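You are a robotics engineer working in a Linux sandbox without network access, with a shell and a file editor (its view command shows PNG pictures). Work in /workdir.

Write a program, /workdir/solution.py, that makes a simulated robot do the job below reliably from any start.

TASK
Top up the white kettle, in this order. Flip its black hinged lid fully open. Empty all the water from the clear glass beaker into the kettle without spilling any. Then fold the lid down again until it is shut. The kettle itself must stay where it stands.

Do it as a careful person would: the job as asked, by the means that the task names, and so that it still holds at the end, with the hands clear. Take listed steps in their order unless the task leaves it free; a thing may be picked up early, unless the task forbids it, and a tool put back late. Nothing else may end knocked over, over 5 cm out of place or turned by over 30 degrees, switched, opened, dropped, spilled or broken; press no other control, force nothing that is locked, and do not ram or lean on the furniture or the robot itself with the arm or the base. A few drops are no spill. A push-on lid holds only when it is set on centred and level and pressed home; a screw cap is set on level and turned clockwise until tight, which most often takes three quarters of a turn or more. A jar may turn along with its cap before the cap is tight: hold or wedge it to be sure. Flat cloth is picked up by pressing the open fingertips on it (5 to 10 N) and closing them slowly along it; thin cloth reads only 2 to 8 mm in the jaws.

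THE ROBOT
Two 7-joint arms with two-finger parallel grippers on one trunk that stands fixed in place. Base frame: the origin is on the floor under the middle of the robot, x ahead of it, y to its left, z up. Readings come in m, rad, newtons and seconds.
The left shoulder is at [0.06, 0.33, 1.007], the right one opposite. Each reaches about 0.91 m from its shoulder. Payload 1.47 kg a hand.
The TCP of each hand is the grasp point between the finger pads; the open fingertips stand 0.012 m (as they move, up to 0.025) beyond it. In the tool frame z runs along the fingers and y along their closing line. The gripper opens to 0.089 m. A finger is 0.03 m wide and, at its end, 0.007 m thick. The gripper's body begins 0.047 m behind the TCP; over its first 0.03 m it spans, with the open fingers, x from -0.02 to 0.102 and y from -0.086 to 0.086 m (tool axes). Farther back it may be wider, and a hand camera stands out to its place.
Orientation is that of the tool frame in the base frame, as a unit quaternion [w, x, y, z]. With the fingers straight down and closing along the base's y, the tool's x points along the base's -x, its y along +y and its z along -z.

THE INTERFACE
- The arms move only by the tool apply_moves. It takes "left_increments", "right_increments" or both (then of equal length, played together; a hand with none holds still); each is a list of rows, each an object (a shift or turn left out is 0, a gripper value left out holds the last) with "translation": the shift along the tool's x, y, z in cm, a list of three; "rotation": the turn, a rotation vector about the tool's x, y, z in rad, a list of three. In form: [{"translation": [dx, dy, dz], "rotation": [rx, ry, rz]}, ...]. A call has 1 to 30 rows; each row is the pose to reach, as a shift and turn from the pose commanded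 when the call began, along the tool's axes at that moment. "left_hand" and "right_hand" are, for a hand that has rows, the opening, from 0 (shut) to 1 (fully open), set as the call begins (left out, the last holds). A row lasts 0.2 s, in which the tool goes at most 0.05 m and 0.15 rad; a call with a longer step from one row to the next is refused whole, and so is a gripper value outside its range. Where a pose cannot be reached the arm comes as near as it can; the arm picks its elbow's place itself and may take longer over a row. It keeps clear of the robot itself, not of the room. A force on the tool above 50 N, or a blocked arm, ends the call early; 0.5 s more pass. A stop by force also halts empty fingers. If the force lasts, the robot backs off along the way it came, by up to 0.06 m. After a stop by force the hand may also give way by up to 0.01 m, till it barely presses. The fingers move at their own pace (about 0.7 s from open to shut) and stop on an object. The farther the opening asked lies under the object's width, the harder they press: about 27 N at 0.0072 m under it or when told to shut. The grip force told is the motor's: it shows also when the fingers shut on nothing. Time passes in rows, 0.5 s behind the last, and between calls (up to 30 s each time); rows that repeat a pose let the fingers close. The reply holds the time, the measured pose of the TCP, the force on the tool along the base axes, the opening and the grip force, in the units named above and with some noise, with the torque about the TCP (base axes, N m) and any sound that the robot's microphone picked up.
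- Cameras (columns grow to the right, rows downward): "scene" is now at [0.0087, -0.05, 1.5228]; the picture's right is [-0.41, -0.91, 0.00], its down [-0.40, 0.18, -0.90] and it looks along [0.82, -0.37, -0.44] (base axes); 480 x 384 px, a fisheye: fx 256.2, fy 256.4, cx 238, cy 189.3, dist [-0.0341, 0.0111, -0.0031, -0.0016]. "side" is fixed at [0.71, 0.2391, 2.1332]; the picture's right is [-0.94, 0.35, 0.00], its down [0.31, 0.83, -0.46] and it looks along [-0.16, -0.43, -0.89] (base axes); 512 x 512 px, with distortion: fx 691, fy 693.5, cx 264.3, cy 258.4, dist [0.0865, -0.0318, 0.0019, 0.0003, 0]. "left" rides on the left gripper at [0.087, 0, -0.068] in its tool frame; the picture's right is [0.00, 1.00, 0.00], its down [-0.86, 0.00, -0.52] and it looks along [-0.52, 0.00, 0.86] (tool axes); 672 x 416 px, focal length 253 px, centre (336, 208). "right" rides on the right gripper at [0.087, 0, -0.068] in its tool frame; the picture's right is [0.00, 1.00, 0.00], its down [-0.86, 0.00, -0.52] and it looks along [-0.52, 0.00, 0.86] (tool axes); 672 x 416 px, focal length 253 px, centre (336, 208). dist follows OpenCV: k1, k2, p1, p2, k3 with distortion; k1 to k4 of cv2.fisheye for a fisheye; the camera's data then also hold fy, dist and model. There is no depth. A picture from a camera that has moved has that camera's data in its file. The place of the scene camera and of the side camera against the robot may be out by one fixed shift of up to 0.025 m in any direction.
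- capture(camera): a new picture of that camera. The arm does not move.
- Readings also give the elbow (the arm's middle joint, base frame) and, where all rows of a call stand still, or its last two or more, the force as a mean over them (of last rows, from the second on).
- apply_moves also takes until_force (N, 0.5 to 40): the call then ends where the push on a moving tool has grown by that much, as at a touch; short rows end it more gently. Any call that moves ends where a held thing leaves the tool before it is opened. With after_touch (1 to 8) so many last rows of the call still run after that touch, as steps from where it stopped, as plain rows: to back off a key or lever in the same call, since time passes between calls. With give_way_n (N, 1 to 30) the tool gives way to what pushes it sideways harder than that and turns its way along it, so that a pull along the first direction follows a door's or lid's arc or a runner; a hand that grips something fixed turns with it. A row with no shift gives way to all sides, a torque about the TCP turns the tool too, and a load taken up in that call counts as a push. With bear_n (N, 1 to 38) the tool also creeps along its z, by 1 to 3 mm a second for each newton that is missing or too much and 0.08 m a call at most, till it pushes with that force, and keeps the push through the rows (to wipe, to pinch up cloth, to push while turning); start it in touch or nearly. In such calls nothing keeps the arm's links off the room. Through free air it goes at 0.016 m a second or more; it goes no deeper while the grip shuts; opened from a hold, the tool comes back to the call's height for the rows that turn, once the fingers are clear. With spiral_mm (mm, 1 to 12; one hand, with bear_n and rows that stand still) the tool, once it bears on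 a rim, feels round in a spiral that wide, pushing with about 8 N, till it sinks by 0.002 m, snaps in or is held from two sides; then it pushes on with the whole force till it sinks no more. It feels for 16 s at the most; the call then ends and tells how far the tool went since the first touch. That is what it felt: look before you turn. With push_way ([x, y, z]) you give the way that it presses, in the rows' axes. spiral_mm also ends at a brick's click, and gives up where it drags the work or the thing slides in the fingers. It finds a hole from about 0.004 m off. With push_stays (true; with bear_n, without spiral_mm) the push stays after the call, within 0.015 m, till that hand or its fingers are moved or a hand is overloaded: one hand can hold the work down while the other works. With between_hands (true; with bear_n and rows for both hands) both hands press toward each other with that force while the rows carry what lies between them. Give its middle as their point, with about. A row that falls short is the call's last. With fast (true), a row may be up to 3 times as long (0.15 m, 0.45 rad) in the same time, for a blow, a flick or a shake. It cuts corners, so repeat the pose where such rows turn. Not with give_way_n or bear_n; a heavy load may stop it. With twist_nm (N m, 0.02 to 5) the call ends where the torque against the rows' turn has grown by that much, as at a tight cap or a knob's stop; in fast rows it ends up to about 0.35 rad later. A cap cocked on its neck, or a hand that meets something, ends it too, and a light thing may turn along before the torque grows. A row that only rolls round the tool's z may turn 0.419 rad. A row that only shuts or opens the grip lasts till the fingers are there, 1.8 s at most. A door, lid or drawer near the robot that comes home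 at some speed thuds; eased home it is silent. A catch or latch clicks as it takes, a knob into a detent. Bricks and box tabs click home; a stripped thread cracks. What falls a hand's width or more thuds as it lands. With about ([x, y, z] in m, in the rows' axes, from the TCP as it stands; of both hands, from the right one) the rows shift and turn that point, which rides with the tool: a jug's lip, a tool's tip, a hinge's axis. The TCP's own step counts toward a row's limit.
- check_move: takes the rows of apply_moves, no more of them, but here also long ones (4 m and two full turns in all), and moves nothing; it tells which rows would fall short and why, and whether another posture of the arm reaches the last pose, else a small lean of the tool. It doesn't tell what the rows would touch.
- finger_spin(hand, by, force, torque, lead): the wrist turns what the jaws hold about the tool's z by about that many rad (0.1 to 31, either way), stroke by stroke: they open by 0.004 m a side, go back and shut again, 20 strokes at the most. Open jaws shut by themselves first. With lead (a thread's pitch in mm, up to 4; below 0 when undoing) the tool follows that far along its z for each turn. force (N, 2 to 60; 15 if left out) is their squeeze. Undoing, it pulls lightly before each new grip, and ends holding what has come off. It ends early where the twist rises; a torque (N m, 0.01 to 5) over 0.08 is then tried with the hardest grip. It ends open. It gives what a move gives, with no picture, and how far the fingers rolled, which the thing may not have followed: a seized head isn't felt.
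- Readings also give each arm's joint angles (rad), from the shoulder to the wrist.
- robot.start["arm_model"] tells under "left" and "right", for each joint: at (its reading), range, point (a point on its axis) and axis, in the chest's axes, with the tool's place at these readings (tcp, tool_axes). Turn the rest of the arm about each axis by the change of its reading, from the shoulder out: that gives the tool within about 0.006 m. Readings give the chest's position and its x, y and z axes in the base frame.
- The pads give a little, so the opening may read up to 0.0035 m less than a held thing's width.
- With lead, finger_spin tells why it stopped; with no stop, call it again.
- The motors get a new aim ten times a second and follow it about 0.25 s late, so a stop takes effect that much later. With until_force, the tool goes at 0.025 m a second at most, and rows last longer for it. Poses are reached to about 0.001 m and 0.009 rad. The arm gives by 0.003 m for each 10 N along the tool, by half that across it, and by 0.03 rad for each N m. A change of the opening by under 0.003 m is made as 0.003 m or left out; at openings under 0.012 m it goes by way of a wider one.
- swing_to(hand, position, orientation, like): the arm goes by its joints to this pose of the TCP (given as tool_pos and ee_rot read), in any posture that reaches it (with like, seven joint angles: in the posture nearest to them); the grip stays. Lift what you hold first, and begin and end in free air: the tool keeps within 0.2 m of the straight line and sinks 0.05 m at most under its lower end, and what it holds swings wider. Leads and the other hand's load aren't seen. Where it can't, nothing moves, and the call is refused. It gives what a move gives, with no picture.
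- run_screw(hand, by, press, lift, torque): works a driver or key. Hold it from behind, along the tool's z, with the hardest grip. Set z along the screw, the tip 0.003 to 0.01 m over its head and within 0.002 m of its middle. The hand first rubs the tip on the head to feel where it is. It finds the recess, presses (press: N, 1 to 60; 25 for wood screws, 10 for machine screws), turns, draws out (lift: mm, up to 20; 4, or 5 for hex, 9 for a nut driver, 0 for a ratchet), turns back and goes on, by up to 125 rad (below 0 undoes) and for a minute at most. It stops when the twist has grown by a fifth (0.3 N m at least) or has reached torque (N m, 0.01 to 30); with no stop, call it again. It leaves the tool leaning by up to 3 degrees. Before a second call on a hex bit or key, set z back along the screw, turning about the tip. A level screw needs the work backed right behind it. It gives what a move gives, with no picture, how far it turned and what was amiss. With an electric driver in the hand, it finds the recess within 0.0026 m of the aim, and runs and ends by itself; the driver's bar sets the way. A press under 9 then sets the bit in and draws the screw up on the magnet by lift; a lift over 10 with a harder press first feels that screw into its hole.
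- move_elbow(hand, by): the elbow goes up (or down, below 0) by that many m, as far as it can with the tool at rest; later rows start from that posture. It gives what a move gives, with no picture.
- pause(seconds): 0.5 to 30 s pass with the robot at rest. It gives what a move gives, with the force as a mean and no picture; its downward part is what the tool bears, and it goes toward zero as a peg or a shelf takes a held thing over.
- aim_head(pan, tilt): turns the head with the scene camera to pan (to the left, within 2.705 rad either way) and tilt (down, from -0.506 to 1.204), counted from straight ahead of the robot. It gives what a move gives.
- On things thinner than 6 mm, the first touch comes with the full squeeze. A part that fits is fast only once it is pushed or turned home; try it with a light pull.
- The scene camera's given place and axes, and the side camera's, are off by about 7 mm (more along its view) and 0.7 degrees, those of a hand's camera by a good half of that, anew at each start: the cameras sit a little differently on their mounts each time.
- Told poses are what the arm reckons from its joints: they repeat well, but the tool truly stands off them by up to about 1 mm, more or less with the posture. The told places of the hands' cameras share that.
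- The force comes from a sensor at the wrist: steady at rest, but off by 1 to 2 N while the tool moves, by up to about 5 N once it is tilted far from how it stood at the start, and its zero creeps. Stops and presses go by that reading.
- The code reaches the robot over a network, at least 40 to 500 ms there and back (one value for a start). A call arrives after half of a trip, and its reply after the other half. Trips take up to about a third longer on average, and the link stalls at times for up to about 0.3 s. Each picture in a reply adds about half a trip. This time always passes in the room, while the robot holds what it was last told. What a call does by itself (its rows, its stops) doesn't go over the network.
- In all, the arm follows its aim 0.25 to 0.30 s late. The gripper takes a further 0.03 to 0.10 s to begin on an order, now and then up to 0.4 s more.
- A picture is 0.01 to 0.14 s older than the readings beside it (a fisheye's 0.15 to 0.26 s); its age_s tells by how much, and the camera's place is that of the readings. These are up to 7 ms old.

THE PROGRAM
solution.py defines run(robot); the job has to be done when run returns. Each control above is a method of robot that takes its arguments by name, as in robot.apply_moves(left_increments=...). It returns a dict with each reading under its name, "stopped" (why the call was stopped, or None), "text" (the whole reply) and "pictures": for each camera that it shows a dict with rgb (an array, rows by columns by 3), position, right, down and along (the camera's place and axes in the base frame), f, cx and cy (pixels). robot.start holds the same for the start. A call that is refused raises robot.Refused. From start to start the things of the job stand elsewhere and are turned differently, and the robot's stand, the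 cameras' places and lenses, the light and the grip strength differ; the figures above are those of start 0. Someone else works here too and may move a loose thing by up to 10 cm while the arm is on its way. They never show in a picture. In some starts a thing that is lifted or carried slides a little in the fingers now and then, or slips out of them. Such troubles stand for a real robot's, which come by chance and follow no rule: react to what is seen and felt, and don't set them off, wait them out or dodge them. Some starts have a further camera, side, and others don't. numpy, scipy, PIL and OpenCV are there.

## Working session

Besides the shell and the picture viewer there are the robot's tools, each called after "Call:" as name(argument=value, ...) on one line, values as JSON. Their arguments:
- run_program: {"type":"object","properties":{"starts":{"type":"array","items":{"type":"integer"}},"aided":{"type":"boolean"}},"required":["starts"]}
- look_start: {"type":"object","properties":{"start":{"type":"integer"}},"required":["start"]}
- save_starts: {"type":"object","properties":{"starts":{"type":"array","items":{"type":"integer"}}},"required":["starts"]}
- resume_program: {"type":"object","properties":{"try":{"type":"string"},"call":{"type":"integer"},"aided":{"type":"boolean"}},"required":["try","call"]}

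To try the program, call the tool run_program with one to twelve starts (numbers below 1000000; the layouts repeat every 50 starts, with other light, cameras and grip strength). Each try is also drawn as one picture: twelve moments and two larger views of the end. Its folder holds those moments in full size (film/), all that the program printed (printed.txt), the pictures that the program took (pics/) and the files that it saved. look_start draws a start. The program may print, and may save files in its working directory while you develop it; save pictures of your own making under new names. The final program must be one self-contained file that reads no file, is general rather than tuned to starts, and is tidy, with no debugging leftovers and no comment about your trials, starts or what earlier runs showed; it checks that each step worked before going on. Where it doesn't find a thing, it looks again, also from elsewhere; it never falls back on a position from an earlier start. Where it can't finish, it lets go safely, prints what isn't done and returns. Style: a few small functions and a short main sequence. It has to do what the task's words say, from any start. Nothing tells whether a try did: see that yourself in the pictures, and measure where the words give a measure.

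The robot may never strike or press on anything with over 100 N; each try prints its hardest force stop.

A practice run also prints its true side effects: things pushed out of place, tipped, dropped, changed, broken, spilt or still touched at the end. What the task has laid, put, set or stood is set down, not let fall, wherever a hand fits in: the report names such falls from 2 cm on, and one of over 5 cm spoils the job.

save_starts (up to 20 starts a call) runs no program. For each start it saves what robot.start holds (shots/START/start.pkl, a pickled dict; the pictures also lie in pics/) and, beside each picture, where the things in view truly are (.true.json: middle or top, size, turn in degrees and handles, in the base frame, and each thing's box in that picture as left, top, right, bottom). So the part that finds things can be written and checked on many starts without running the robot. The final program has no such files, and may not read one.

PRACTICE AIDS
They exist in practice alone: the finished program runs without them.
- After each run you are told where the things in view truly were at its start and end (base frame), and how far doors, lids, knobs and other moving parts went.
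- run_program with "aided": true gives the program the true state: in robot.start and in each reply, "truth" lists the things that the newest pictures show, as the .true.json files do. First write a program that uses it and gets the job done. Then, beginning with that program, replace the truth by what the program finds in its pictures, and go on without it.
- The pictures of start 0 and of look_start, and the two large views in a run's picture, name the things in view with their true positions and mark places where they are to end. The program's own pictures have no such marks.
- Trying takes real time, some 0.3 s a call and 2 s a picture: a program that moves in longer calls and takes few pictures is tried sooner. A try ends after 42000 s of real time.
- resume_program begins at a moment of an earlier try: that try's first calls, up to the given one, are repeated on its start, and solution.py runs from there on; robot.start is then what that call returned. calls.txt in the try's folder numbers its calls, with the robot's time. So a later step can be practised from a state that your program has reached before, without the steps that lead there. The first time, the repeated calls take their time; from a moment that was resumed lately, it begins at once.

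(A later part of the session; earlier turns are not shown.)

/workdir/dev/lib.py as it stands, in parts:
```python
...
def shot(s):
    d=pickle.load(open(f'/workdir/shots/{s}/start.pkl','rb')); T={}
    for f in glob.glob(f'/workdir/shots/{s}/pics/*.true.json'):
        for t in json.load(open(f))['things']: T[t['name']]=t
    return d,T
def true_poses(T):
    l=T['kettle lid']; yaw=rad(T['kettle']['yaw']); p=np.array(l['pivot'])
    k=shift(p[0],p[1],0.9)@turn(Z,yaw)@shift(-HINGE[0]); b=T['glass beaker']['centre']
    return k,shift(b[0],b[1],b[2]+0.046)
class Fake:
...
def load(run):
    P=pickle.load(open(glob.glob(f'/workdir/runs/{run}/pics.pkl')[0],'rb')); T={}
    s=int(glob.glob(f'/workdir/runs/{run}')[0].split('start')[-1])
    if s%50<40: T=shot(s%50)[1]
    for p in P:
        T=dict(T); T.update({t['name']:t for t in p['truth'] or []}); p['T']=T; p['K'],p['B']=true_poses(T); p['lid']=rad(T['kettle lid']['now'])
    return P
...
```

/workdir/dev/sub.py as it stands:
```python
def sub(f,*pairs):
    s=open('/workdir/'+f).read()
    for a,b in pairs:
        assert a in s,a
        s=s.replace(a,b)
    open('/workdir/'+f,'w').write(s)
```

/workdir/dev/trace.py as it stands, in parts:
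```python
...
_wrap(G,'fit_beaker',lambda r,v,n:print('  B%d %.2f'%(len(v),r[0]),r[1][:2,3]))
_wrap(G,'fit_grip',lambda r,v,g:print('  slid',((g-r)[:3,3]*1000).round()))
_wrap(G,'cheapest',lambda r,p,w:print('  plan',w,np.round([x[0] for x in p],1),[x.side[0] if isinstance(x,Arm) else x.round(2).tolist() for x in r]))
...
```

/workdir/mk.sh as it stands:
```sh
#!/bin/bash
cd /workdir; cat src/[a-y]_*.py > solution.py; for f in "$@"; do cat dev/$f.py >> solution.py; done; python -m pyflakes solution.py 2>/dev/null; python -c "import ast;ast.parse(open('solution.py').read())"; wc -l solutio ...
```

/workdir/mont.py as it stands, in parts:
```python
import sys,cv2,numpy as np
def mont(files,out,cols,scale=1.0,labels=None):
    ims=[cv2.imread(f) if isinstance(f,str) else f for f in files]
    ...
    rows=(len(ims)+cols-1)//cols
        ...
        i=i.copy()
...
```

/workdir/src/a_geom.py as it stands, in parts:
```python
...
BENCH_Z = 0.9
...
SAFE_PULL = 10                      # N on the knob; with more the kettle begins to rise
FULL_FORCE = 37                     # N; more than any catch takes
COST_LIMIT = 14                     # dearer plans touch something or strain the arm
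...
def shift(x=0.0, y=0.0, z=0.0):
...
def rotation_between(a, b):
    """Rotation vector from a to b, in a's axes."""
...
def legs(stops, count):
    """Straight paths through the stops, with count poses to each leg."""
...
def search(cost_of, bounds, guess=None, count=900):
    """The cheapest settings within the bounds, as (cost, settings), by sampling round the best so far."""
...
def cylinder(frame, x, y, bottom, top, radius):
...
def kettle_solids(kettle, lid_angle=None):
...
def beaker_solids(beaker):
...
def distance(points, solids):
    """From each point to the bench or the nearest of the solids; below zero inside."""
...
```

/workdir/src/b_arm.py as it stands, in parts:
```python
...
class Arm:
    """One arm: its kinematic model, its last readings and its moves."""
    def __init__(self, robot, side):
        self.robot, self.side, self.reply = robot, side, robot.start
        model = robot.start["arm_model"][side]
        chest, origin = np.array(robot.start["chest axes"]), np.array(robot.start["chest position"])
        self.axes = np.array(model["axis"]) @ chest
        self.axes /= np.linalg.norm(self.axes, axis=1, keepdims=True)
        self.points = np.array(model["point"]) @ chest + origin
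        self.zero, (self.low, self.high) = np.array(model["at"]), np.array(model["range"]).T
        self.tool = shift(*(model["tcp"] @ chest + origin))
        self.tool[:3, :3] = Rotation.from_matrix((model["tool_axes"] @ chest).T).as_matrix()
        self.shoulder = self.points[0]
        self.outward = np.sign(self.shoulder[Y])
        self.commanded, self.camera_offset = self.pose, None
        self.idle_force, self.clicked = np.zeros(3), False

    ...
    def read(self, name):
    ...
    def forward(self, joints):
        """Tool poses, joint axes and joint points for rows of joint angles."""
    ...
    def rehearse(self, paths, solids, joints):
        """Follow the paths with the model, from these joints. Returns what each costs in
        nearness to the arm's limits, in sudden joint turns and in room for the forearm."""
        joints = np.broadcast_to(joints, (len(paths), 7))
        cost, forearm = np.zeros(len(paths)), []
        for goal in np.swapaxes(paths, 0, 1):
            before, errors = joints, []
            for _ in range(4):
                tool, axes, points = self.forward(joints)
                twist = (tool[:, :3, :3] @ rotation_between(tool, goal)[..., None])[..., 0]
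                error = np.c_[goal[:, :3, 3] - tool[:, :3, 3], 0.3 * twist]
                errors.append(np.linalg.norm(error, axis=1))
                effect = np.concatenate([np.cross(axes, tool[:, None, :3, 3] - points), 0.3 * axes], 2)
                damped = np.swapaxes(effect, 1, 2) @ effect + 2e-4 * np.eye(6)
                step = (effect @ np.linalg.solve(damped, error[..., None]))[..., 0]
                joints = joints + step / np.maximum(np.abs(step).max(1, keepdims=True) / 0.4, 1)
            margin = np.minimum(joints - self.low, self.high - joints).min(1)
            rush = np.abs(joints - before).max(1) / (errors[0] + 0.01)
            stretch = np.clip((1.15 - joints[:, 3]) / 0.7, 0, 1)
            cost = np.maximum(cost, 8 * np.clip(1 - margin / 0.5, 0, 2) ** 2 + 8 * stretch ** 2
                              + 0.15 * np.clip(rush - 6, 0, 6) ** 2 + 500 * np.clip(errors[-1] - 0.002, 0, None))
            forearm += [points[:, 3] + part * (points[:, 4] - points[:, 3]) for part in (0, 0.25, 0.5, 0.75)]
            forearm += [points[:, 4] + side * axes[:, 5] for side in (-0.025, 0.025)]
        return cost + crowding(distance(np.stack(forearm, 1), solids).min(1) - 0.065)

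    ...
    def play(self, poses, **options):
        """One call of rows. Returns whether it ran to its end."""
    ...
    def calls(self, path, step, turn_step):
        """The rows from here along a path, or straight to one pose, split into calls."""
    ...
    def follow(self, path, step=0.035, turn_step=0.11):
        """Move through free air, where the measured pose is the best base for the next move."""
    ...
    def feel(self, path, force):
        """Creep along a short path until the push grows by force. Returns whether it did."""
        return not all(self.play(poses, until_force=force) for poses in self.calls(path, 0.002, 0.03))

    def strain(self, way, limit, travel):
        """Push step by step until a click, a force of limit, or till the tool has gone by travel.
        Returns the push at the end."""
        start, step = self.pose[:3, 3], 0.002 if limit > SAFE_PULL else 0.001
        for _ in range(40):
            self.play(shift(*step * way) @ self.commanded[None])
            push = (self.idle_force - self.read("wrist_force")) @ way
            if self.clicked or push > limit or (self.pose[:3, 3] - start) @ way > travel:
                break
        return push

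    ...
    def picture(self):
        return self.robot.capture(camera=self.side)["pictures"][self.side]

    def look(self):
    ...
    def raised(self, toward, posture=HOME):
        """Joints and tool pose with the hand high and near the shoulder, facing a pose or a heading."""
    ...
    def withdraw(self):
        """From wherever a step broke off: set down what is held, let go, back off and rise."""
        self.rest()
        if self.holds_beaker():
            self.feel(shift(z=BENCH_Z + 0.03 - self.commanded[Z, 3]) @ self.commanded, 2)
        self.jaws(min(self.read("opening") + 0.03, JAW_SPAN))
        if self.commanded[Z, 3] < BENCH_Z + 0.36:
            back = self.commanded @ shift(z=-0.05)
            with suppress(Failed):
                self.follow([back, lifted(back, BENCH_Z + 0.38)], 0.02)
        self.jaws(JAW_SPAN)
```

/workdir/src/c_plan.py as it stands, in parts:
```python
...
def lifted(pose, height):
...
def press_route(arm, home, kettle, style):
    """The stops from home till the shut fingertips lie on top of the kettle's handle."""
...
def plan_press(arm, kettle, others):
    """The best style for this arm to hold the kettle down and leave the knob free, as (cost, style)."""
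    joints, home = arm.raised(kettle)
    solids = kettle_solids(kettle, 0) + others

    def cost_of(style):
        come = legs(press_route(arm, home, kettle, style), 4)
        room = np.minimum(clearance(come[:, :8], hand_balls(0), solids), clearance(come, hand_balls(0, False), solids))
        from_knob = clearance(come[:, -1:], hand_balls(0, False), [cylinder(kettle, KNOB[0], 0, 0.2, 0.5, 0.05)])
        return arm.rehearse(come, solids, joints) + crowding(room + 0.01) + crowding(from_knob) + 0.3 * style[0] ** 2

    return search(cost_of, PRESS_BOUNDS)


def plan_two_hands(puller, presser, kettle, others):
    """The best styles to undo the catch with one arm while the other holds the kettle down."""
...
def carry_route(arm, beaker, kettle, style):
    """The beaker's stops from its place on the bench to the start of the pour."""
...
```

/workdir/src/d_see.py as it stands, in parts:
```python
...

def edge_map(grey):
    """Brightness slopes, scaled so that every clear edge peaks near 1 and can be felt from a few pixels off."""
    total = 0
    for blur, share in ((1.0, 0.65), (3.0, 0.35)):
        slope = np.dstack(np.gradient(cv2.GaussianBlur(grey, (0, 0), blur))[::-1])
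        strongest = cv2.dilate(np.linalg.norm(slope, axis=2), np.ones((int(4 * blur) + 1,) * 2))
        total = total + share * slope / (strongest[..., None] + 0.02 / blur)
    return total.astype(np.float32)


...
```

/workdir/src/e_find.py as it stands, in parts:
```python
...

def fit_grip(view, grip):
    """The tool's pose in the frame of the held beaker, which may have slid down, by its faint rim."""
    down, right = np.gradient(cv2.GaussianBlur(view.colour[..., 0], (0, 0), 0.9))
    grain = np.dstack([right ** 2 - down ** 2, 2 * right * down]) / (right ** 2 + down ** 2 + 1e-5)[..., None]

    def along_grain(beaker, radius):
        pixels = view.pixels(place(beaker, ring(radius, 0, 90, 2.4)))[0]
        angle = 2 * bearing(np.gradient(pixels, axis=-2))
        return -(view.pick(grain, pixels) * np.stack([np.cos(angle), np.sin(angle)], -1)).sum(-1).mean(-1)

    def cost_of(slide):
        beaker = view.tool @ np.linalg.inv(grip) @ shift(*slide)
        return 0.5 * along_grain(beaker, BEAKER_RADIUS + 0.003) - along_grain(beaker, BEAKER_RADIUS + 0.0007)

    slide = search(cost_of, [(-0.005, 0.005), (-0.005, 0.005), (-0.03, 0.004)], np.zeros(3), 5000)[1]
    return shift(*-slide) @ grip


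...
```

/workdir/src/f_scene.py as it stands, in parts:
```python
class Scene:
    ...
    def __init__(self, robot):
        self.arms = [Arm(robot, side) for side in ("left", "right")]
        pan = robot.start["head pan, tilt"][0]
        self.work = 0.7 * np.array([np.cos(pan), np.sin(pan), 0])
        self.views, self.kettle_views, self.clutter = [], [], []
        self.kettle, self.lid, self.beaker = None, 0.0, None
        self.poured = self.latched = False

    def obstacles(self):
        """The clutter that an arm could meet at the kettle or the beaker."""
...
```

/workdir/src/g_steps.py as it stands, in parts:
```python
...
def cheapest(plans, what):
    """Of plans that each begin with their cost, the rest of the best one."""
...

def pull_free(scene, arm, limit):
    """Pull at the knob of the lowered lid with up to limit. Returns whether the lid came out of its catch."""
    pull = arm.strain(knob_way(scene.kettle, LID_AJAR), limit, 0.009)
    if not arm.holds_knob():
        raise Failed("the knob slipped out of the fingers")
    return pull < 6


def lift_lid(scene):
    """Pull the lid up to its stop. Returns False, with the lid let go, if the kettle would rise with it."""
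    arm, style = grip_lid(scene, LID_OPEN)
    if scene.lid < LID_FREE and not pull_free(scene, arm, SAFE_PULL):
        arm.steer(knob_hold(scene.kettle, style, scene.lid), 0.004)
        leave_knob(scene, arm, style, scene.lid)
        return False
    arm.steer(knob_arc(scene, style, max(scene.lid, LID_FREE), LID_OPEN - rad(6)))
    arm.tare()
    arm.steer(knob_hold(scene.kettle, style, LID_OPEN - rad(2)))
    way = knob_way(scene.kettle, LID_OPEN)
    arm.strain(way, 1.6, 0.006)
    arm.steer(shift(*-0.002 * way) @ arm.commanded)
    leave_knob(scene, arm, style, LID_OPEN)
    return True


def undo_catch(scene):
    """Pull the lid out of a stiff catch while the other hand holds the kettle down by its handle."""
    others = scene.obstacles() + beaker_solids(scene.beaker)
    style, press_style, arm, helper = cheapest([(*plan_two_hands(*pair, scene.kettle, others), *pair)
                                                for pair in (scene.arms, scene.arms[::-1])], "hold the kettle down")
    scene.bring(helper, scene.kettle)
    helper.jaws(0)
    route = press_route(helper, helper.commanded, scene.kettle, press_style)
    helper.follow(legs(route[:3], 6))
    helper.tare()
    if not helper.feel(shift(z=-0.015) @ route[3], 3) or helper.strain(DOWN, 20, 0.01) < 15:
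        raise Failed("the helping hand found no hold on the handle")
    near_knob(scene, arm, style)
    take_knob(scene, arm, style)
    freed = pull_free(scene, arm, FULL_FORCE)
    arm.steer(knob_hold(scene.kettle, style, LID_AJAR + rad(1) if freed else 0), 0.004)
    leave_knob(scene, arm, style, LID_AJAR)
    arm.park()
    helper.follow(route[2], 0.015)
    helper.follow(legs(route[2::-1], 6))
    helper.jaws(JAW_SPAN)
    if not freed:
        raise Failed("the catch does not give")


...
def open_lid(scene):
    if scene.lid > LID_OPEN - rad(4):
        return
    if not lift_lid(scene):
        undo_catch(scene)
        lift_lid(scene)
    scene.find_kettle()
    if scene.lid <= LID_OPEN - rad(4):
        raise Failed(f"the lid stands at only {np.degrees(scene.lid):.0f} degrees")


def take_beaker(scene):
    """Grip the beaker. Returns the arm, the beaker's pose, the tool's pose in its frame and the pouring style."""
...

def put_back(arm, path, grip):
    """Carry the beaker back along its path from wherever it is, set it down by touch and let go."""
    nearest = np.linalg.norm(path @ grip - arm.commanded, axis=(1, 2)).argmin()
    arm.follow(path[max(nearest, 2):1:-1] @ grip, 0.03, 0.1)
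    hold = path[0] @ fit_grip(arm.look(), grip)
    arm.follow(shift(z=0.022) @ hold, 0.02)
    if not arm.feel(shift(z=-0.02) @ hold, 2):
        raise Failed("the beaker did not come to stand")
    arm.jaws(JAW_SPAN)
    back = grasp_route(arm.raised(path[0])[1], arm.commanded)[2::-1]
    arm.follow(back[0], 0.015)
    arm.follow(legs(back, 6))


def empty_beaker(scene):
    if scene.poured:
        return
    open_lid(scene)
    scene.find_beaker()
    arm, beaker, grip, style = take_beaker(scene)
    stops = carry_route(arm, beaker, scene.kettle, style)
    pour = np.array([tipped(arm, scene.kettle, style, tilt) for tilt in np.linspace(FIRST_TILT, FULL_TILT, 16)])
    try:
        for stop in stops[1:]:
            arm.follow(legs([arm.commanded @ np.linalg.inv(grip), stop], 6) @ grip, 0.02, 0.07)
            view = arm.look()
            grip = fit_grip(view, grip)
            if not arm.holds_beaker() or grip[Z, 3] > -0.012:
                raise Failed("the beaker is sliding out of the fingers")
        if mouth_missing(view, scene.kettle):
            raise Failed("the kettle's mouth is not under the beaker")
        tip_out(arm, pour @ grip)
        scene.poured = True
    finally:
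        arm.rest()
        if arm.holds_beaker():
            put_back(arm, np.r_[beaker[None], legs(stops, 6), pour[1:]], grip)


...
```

```bash
cd /workdir/dev; export OMP_NUM_THREADS=1; cat > t17.py <<'EOF'
from lib import *
d,T=shot(17); K,B=true_poses(T)
L,R=[Arm(Fake(d),x) for x in('left','right')]
print(L.points, L.axes, sep='\n')
j,home=R.raised(K)
for st in ([-0.01,0.22,0.46],[0.4,0.3,0.4],[0.7,0.3,0.4]):
    path=legs(press_route(R,home,K,st),10); joints=j[None]
    for goal in path:
        for _ in range(10):
            tool,axes,points=R.forward(joints); g=goal[None]
            twist = (tool[:, :3, :3] @ rotation_between(tool, g)[..., None])[..., 0]
            error = np.c_[g[:, :3, 3] - tool[:, :3, 3], 0.3 * twist]
            effect = np.concatenate([np.cross(axes, tool[:, None, :3, 3] - points), 0.3 * axes], 2)
            damped = np.swapaxes(effect, 1, 2) @ effect + 2e-4 * np.eye(6)
            step = (effect @ np.linalg.solve(damped, error[..., None]))[..., 0]
            joints = joints + step
    print(st,joints,np.linalg.norm(error)); print(points[0], tool[0,:3,3])
    P=np.linspace(points[0,3],points[0,4],20); print('forearm to column',np.linalg.norm((P-L.shoulder)[:,:2],axis=1).min())
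    P=np.linspace(points[0,4],tool[0,:3,3],20); print('hand to column',np.linalg.norm((P-L.shoulder)[:,:2],axis=1).min())
print(L.forward(L.raised(1.0)[0][None])[2])
EOF
python t17.py
```

```text
[[ 0.06   0.33   1.007]
 [ 0.06   0.33   1.007]
 [-0.033  0.442  1.261]
 [ 0.001  0.411  1.287]
 [ 0.137  0.304  1.593]
 [ 0.137  0.304  1.593]
 [ 0.194  0.254  1.496]]
[[ 0.     0.    -1.   ]
 [ 0.772  0.636  0.   ]
 [ 0.316 -0.383 -0.868]
 [ 0.7    0.712 -0.06 ]
 [-0.509  0.438 -0.741]
 [ 0.652  0.758  0.   ]
 [-0.002  0.002  1.   ]]
[-0.01, 0.22, 0.46] [[ 1.467  0.924 -0.037  1.001 -0.001 -0.133  0.031]] 3.044813808308561e-16
[[ 0.06  -0.33   1.007]
 [ 0.06  -0.33   1.007]
 [ 0.084 -0.097  1.184]
 [ 0.09  -0.066  1.142]
 [ 0.135  0.279  1.096]
 [ 0.135  0.279  1.096]
 [ 0.147  0.39   1.149]] [0.167 0.534 1.116]
forearm to column 0.09062369957601374
hand to column 0.08059248725571101
[0.4, 0.3, 0.4] [[ 1.454  1.007 -0.2    0.66   1.299  0.549 -1.231]] 5.5793654935813286e-12
[[ 0.06  -0.33   1.007]
 [ 0.06  -0.33   1.007]
 [ 0.089 -0.084  1.163]
 [ 0.102 -0.058  1.12 ]
 [ 0.172  0.283  1.167]
 [ 0.172  0.283  1.167]
 [ 0.214  0.399  1.162]] [0.175 0.537 1.118]
forearm to column 0.12180069306266068
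hand to column 0.1129717606924791
[0.7, 0.3, 0.4] [[ 1.31   1.369  0.991 -0.001  0.007  0.965 -1.07 ]] 0.024897536715589908
[[ 0.06  -0.33   1.007]
 [ 0.06  -0.33   1.007]
 [ 0.203 -0.098  1.114]
 [ 0.169 -0.066  1.091]
 [ 0.242  0.272  1.15 ]
 [ 0.242  0.272  1.15 ]
 [ 0.247  0.395  1.156]] [0.172 0.518 1.113]
forearm to column 0.19105388226569162
hand to column 0.1593468418745501
[[[ 0.06   0.33   1.007]
  [ 0.06   0.33   1.007]
  [-0.048  0.162  1.221]
  [-0.027  0.194  1.257]
  [ 0.125  0.431  1.468]
  [ 0.125  0.431  1.468]
  [ 0.191  0.534  1.472]]]
```

```bash
cd /workdir/dev; export OMP_NUM_THREADS=1; cat > e1.py <<'EOF'
from sub import sub
sub('src/b_arm.py',
("""        self.outward = np.sign(self.shoulder[Y])
""","""        self.outward = np.sign(self.shoulder[Y])
        self.other_shoulder = cylinder(np.eye(4), self.shoulder[X], -self.shoulder[Y], 0.6, 1.3, 0.05)
"""),
("distance(np.stack(forearm, 1), solids).min(1)","distance(np.stack(forearm, 1), solids + [self.other_shoulder]).min(1)"),
("""        return not all(self.play(poses, until_force=force) for poses in self.calls(path, 0.002, 0.03))
""","""        all(self.play(poses, until_force=force) for poses in self.calls(path, 0.002, 0.03))
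        return bool(self.reply["stopped"])
"""),
("""            self.play(shift(*step * way) @ self.commanded[None])
            push = (self.idle_force - self.read("wrist_force")) @ way
            if self.clicked or""","""            went = self.play(shift(*step * way) @ self.commanded[None])
            push = (self.idle_force - self.read("wrist_force")) @ way
            if not went or self.clicked or"""),
("""        return self.robot.capture(camera=self.side)["pictures"][self.side]
""","""        \"\"\"A picture of this hand's camera; one that is washed out is taken again.\"\"\"
        pictures = []
        while len(pictures) < 4 and min(map(glare, pictures), default=1) > 0.08:
            pictures.append(self.robot.capture(camera=self.side)["pictures"][self.side])
        return min(pictures, key=glare)
"""),
("""            with suppress(Failed):
                self.follow([back, lifted(back, BENCH_Z + 0.38)], 0.02)
""","""            with suppress(Failed):
                self.follow([back, lifted(back, BENCH_Z + 0.38)], 0.02)
"""))
sub('src/d_see.py',
("def edge_map(grey):",'''def glare(picture):
    """The share of the picture that is pure white."""
    return (picture["rgb"].min(2) > 250).mean()


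def edge_map(grey):'''))
sub('src/e_find.py',
('''def fit_grip(view, grip):
    """The tool's pose in the frame of the held beaker, which may have slid down, by its faint rim."""''',
'''def fit_grip(view, taken, last):
    """The tool's pose in the frame of the held beaker, which may have slid down since it was taken.
    It goes by the faint rim; where that does not show clearly, the last known pose holds."""'''),
("np.linalg.inv(grip) @ shift(*slide)","np.linalg.inv(taken) @ shift(*slide)"),
("""    slide = search(cost_of, [(-0.005, 0.005), (-0.005, 0.005), (-0.03, 0.004)], np.zeros(3), 5000)[1]
    return shift(*-slide) @ grip
""","""    cost, slide = search(cost_of, [(-0.005, 0.005), (-0.005, 0.005), (-0.03, 0.004)], np.zeros(3), 5000)
    return shift(*-slide) @ taken if cost < -0.62 else last
"""))
sub('src/f_scene.py',
("        self.poured = self.latched = False\n","        self.poured, self.latched, self.two_hand_tries = False, False, 0\n"))
sub('src/g_steps.py',
('''def lift_lid(scene):
    """Pull the lid up to its stop. Returns False, with the lid let go, if the kettle would rise with it."""''',
'''def lift_lid(scene, limit):
    """Pull the lid up to its stop. Returns False, with the lid let go, if its catch holds against limit."""'''),
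("pull_free(scene, arm, SAFE_PULL)","pull_free(scene, arm, limit)"),
('''    """Pull the lid out of a stiff catch while the other hand holds the kettle down by its handle."""
    others = scene.obstacles() + beaker_solids(scene.beaker)
    style, press_style, arm, helper = cheapest([(*plan_two_hands(*pair, scene.kettle, others), *pair)
                                                for pair in (scene.arms, scene.arms[::-1])], "hold the kettle down")
''','''    """Pull the lid out of a stiff catch while the other hand, if it can get there, holds the kettle down."""
    others = scene.obstacles() + beaker_solids(scene.beaker)
    plans = [(*plan_two_hands(*pair, scene.kettle, others), *pair) for pair in (scene.arms, scene.arms[::-1])]
    scene.two_hand_tries += 1
    if scene.two_hand_tries > 2 or min(plan[0] for plan in plans) > COST_LIMIT:
        return
    style, press_style, arm, helper = cheapest(plans, "hold the kettle down")
'''),
('''    if not lift_lid(scene):
        undo_catch(scene)
        lift_lid(scene)
''','''    if not lift_lid(scene, SAFE_PULL):
        undo_catch(scene)
        lift_lid(scene, FULL_FORCE)
'''),
('''def put_back(arm, path, grip):
    """Carry the beaker back along its path from wherever it is, set it down by touch and let go."""
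    nearest = np.linalg.norm(path @ grip - arm.commanded, axis=(1, 2)).argmin()
    arm.follow(path[max(nearest, 2):1:-1] @ grip, 0.03, 0.1)
    hold = path[0] @ fit_grip(arm.look(), grip)
    arm.follow(shift(z=0.022) @ hold, 0.02)
    if not arm.feel(shift(z=-0.02) @ hold, 2):
''','''def put_back(arm, path, grip, hold):
    """Carry the beaker back along its path from wherever it is, set it down by touch and let go.
    The tool took it at hold, and will stand higher if it has slid."""
    nearest = np.linalg.norm(path @ grip - arm.commanded, axis=(1, 2)).argmin()
    arm.follow(path[max(nearest, 2):1:-1] @ grip, 0.03, 0.1)
    arm.follow(shift(z=0.038) @ hold, 0.02)
    if not arm.feel(shift(z=-0.012) @ hold, 2):
'''),
("    arm, beaker, grip, style = take_beaker(scene)\n    stops = carry_route(arm, beaker, scene.kettle, style)\n",
 "    arm, beaker, taken, style = take_beaker(scene)\n    stops, grip = carry_route(arm, beaker, scene.kettle, style), taken\n"),
("grip = fit_grip(view, grip)","grip = fit_grip(view, taken, grip)"),
("pour[1:]], grip)","pour[1:]], grip, beaker @ taken)"),
)
sub('dev/trace.py',("lambda r,v,g:print('  slid',((g-r)[:3,3]*1000).round())","lambda r,v,g,l:print('  slid',((g-r)[:3,3]*1000).round(),'(kept)' if r is l else '')"))
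EOF
python e1.py; cd ..; ./mk.sh trace; cd dev; cat > t2h.py <<'EOF'
from lib import *
CL=pickle.load(open('clutter.pkl','rb'))
for s in range(int(sys.argv[1]),40,2):
    d,T=shot(s); K,B=true_poses(T); out=f'{s:2d} yaw {T["kettle"]["yaw"]:4.0f} xy {K[0,3]:5.2f} {K[1,3]:5.2f} '
    near=[c for c in CL.get(s,[]) if min(np.linalg.norm((c[0]-P)[:2,3]) for P in(K,B))<0.4]
    arms=[Arm(Fake(d),x) for x in('left','right')]; O=near+beaker_solids(B)
    R=[plan_two_hands(p,q,K,O) for p,q in(arms,arms[::-1])]
    out+=' two '+' '.join('%5.1f'%r[0] for r in R)+str(min(R,key=lambda r:r[0])[1:])
    print(out,flush=True)
EOF
(python t2h.py 0 > /tmp/a0 & python t2h.py 1 > /tmp/a1; wait); sort -n /tmp/a0 /tmp/a1
```

```text
1122 solution.py
05:47:30
 0 yaw   25 xy  0.59 -0.14  two   2.8   0.2(array([0.357, 0.55 , 0.55 , 0.583]), array([-0.729,  0.505,  0.483]))
 1 yaw   -4 xy  0.62  0.08  two   1.4   2.0(array([0.183, 0.687, 0.687, 0.289]), array([0.946, 0.289, 0.431]))
 2 yaw  163 xy  0.60  0.13  two   7.6   0.6(array([-1.514,  0.218,  0.23 ,  0.445]), array([0.037, 0.729, 0.57 ]))
 3 yaw   92 xy  0.58 -0.07  two  32.9   0.0(array([0.017, 0.372, 0.371, 0.125]), array([0.013, 0.709, 0.267]))
 4 yaw   69 xy  0.59  0.25  two  23.6   0.2(array([-0.276,  0.427,  0.427,  0.455]), array([-0.582,  0.503,  0.32 ]))
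 5 yaw  -82 xy  0.65  0.19  two   0.0  73.6(array([0.475, 0.442, 0.442, 0.42 ]), array([-0.017,  0.702,  0.256]))
 6 yaw -168 xy  0.66 -0.08  two   1.1   3.3(array([1.551, 0.134, 0.164, 0.554]), array([-0.039,  0.729,  0.599]))
 7 yaw  162 xy  0.59  0.02  two   2.3   0.0(array([-1.278,  0.431,  0.43 ,  0.115]), array([0.04 , 0.728, 0.336]))
 8 yaw  105 xy  0.61 -0.02  two  56.6   0.0(array([-0.734,  0.413,  0.414,  0.434]), array([0.004, 0.717, 0.292]))
 9 yaw   29 xy  0.60 -0.09  two   3.5   0.2(array([0.305, 0.714, 0.714, 0.384]), array([-0.729,  0.505,  0.431]))
10 yaw -102 xy  0.67  0.21  two   0.0 107.6(array([0.842, 0.423, 0.422, 0.592]), array([0.005, 0.722, 0.472]))
11 yaw -179 xy  0.69  0.13  two   1.8   5.2(array([1.586, 0.066, 0.077, 0.105]), array([-0.004,  0.723,  0.05 ]))
12 yaw   30 xy  0.62  0.22  two  32.1   0.5(array([0.129, 0.503, 0.503, 0.391]), array([-1.16 ,  0.56 ,  0.478]))
13 yaw   79 xy  0.52 -0.02  two   6.2   0.0(array([0.094, 0.371, 0.371, 0.342]), array([-0.043,  0.689,  0.512]))
14 yaw   27 xy  0.60  0.11  two   7.3   0.4(array([0.26 , 0.6  , 0.6  , 0.486]), array([-1.025,  0.545,  0.254]))
15 yaw -152 xy  0.63 -0.01  two   0.0  11.0(array([1.377, 0.421, 0.417, 0.053]), array([-0.031,  0.729,  0.234]))
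16 yaw  100 xy  0.58 -0.16  two  77.9   0.0(array([-0.579,  0.648,  0.648,  0.398]), array([-0.   ,  0.721,  0.411]))
17 yaw  -78 xy  0.15  0.64  two   4.5 127.1(array([0.867, 1.65 , 1.65 , 0.05 ]), array([-0.094,  0.1  ,  0.548]))
18 yaw -148 xy  0.60 -0.04  two   0.0  17.8(array([1.33 , 0.432, 0.432, 0.068]), array([0.035, 0.729, 0.577]))
19 yaw   90 xy  0.63  0.11  two   1.0   0.0(array([-0.404,  0.539,  0.538,  0.588]), array([-0.131,  0.691,  0.475]))
20 yaw  163 xy  0.72  0.23  two  23.6   3.0(array([-1.608,  0.162,  0.141,  0.53 ]), array([-0.037,  0.729,  0.422]))
21 yaw  106 xy  0.62 -0.06  two  77.2   0.0(array([-0.707,  0.469,  0.469,  0.435]), array([-0.001,  0.72 ,  0.051]))
22 yaw  -87 xy  0.65  0.16  two   0.0  72.8(array([0.39 , 0.395, 0.395, 0.165]), array([-0.016,  0.706,  0.472]))
23 yaw  104 xy  0.64 -0.18  two  97.8   0.0(array([-0.769,  0.492,  0.492,  0.251]), array([-0.007,  0.723,  0.091]))
24 yaw  -73 xy  0.66  0.00  two   0.0   1.2(array([0.249, 0.667, 0.667, 0.07 ]), array([0.269, 0.693, 0.567]))
25 yaw  109 xy  0.59  0.23  two   0.9   0.1(array([-0.5  ,  0.504,  0.5  ,  0.435]), array([-0.002,  0.689,  0.523]))
26 yaw   83 xy  0.69  0.13  two   4.7   0.0(array([-0.414,  0.496,  0.497,  0.239]), array([-0.302,  0.693,  0.198]))
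27 yaw -114 xy  0.60  0.18  two   0.0  72.8(array([0.924, 0.477, 0.477, 0.527]), array([0.022, 0.727, 0.491]))
28 yaw  -69 xy  0.60  0.37  two   0.1 113.4(array([0.43 , 0.477, 0.477, 0.45 ]), array([-0.12 ,  0.471,  0.315]))
29 yaw -145 xy  0.67  0.21  two   0.0  50.2(array([1.337, 0.426, 0.426, 0.06 ]), array([-0.038,  0.729,  0.418]))
30 yaw  178 xy  0.65 -0.01  two   1.1   0.7(array([-1.524,  0.153,  0.149,  0.077]), array([0.017, 0.725, 0.37 ]))
31 yaw   49 xy  0.62  0.13  two  16.9   0.2(array([-0.355,  0.602,  0.602,  0.296]), array([-0.703,  0.504,  0.081]))
32 yaw  164 xy  0.69  0.17  two  17.8   0.7(array([-1.483,  0.342,  0.335,  0.435]), array([-0.036,  0.729,  0.054]))
33 yaw   23 xy  0.67  0.25  two  45.7   1.0(array([0.338, 0.355, 0.353, 0.5  ]), array([-1.211,  0.259,  0.6  ]))
34 yaw  -23 xy  0.54  0.30  two   0.3   2.0(array([-0.25 ,  0.588,  0.588,  0.317]), array([0.658, 0.195, 0.163]))
35 yaw  107 xy  0.62 -0.00  two  57.0   0.0(array([-0.726,  0.411,  0.412,  0.08 ]), array([0.006, 0.717, 0.199]))
36 yaw  -14 xy  0.63 -0.11  two   0.7   4.9(array([-0.25 ,  0.657,  0.657,  0.103]), array([1.139, 0.456, 0.573]))
37 yaw  144 xy  0.68  0.19  two  61.8   0.2(array([-1.201,  0.369,  0.292,  0.439]), array([-0.018,  0.726,  0.271]))
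38 yaw  170 xy  0.72  0.06  two   7.0   2.5(array([-1.628,  0.015,  0.005,  0.547]), array([0.034, 0.729, 0.306]))
39 yaw   42 xy  0.61 -0.08  two   2.2   0.1(array([0.351, 0.53 , 0.53 , 0.125]), array([-0.535,  0.505,  0.426]))
```

```bash
cd /workdir/dev; export OMP_NUM_THREADS=1; python - <<'EOF'
from sub import sub
sub('src/c_plan.py',("    solids = kettle_solids(kettle, 0) + others\n","    solids = kettle_solids(kettle, 0) + others + [arm.other_shoulder]\n"))
EOF
python - <<'EOF'
from lib import *
d,T=shot(17); K,B=true_poses(T)
L,R=[Arm(Fake(d),x) for x in('left','right')]
print(plan_two_hands(L,R,K,beaker_solids(B)))
EOF
cd ..; ./mk.sh trace
```

```text
(np.float64(5.204216652500386), array([3.598, 1.65 , 1.65 , 0.287]), array([0.465, 0.1  , 0.584]))
1122 solution.py
05:50:04
```

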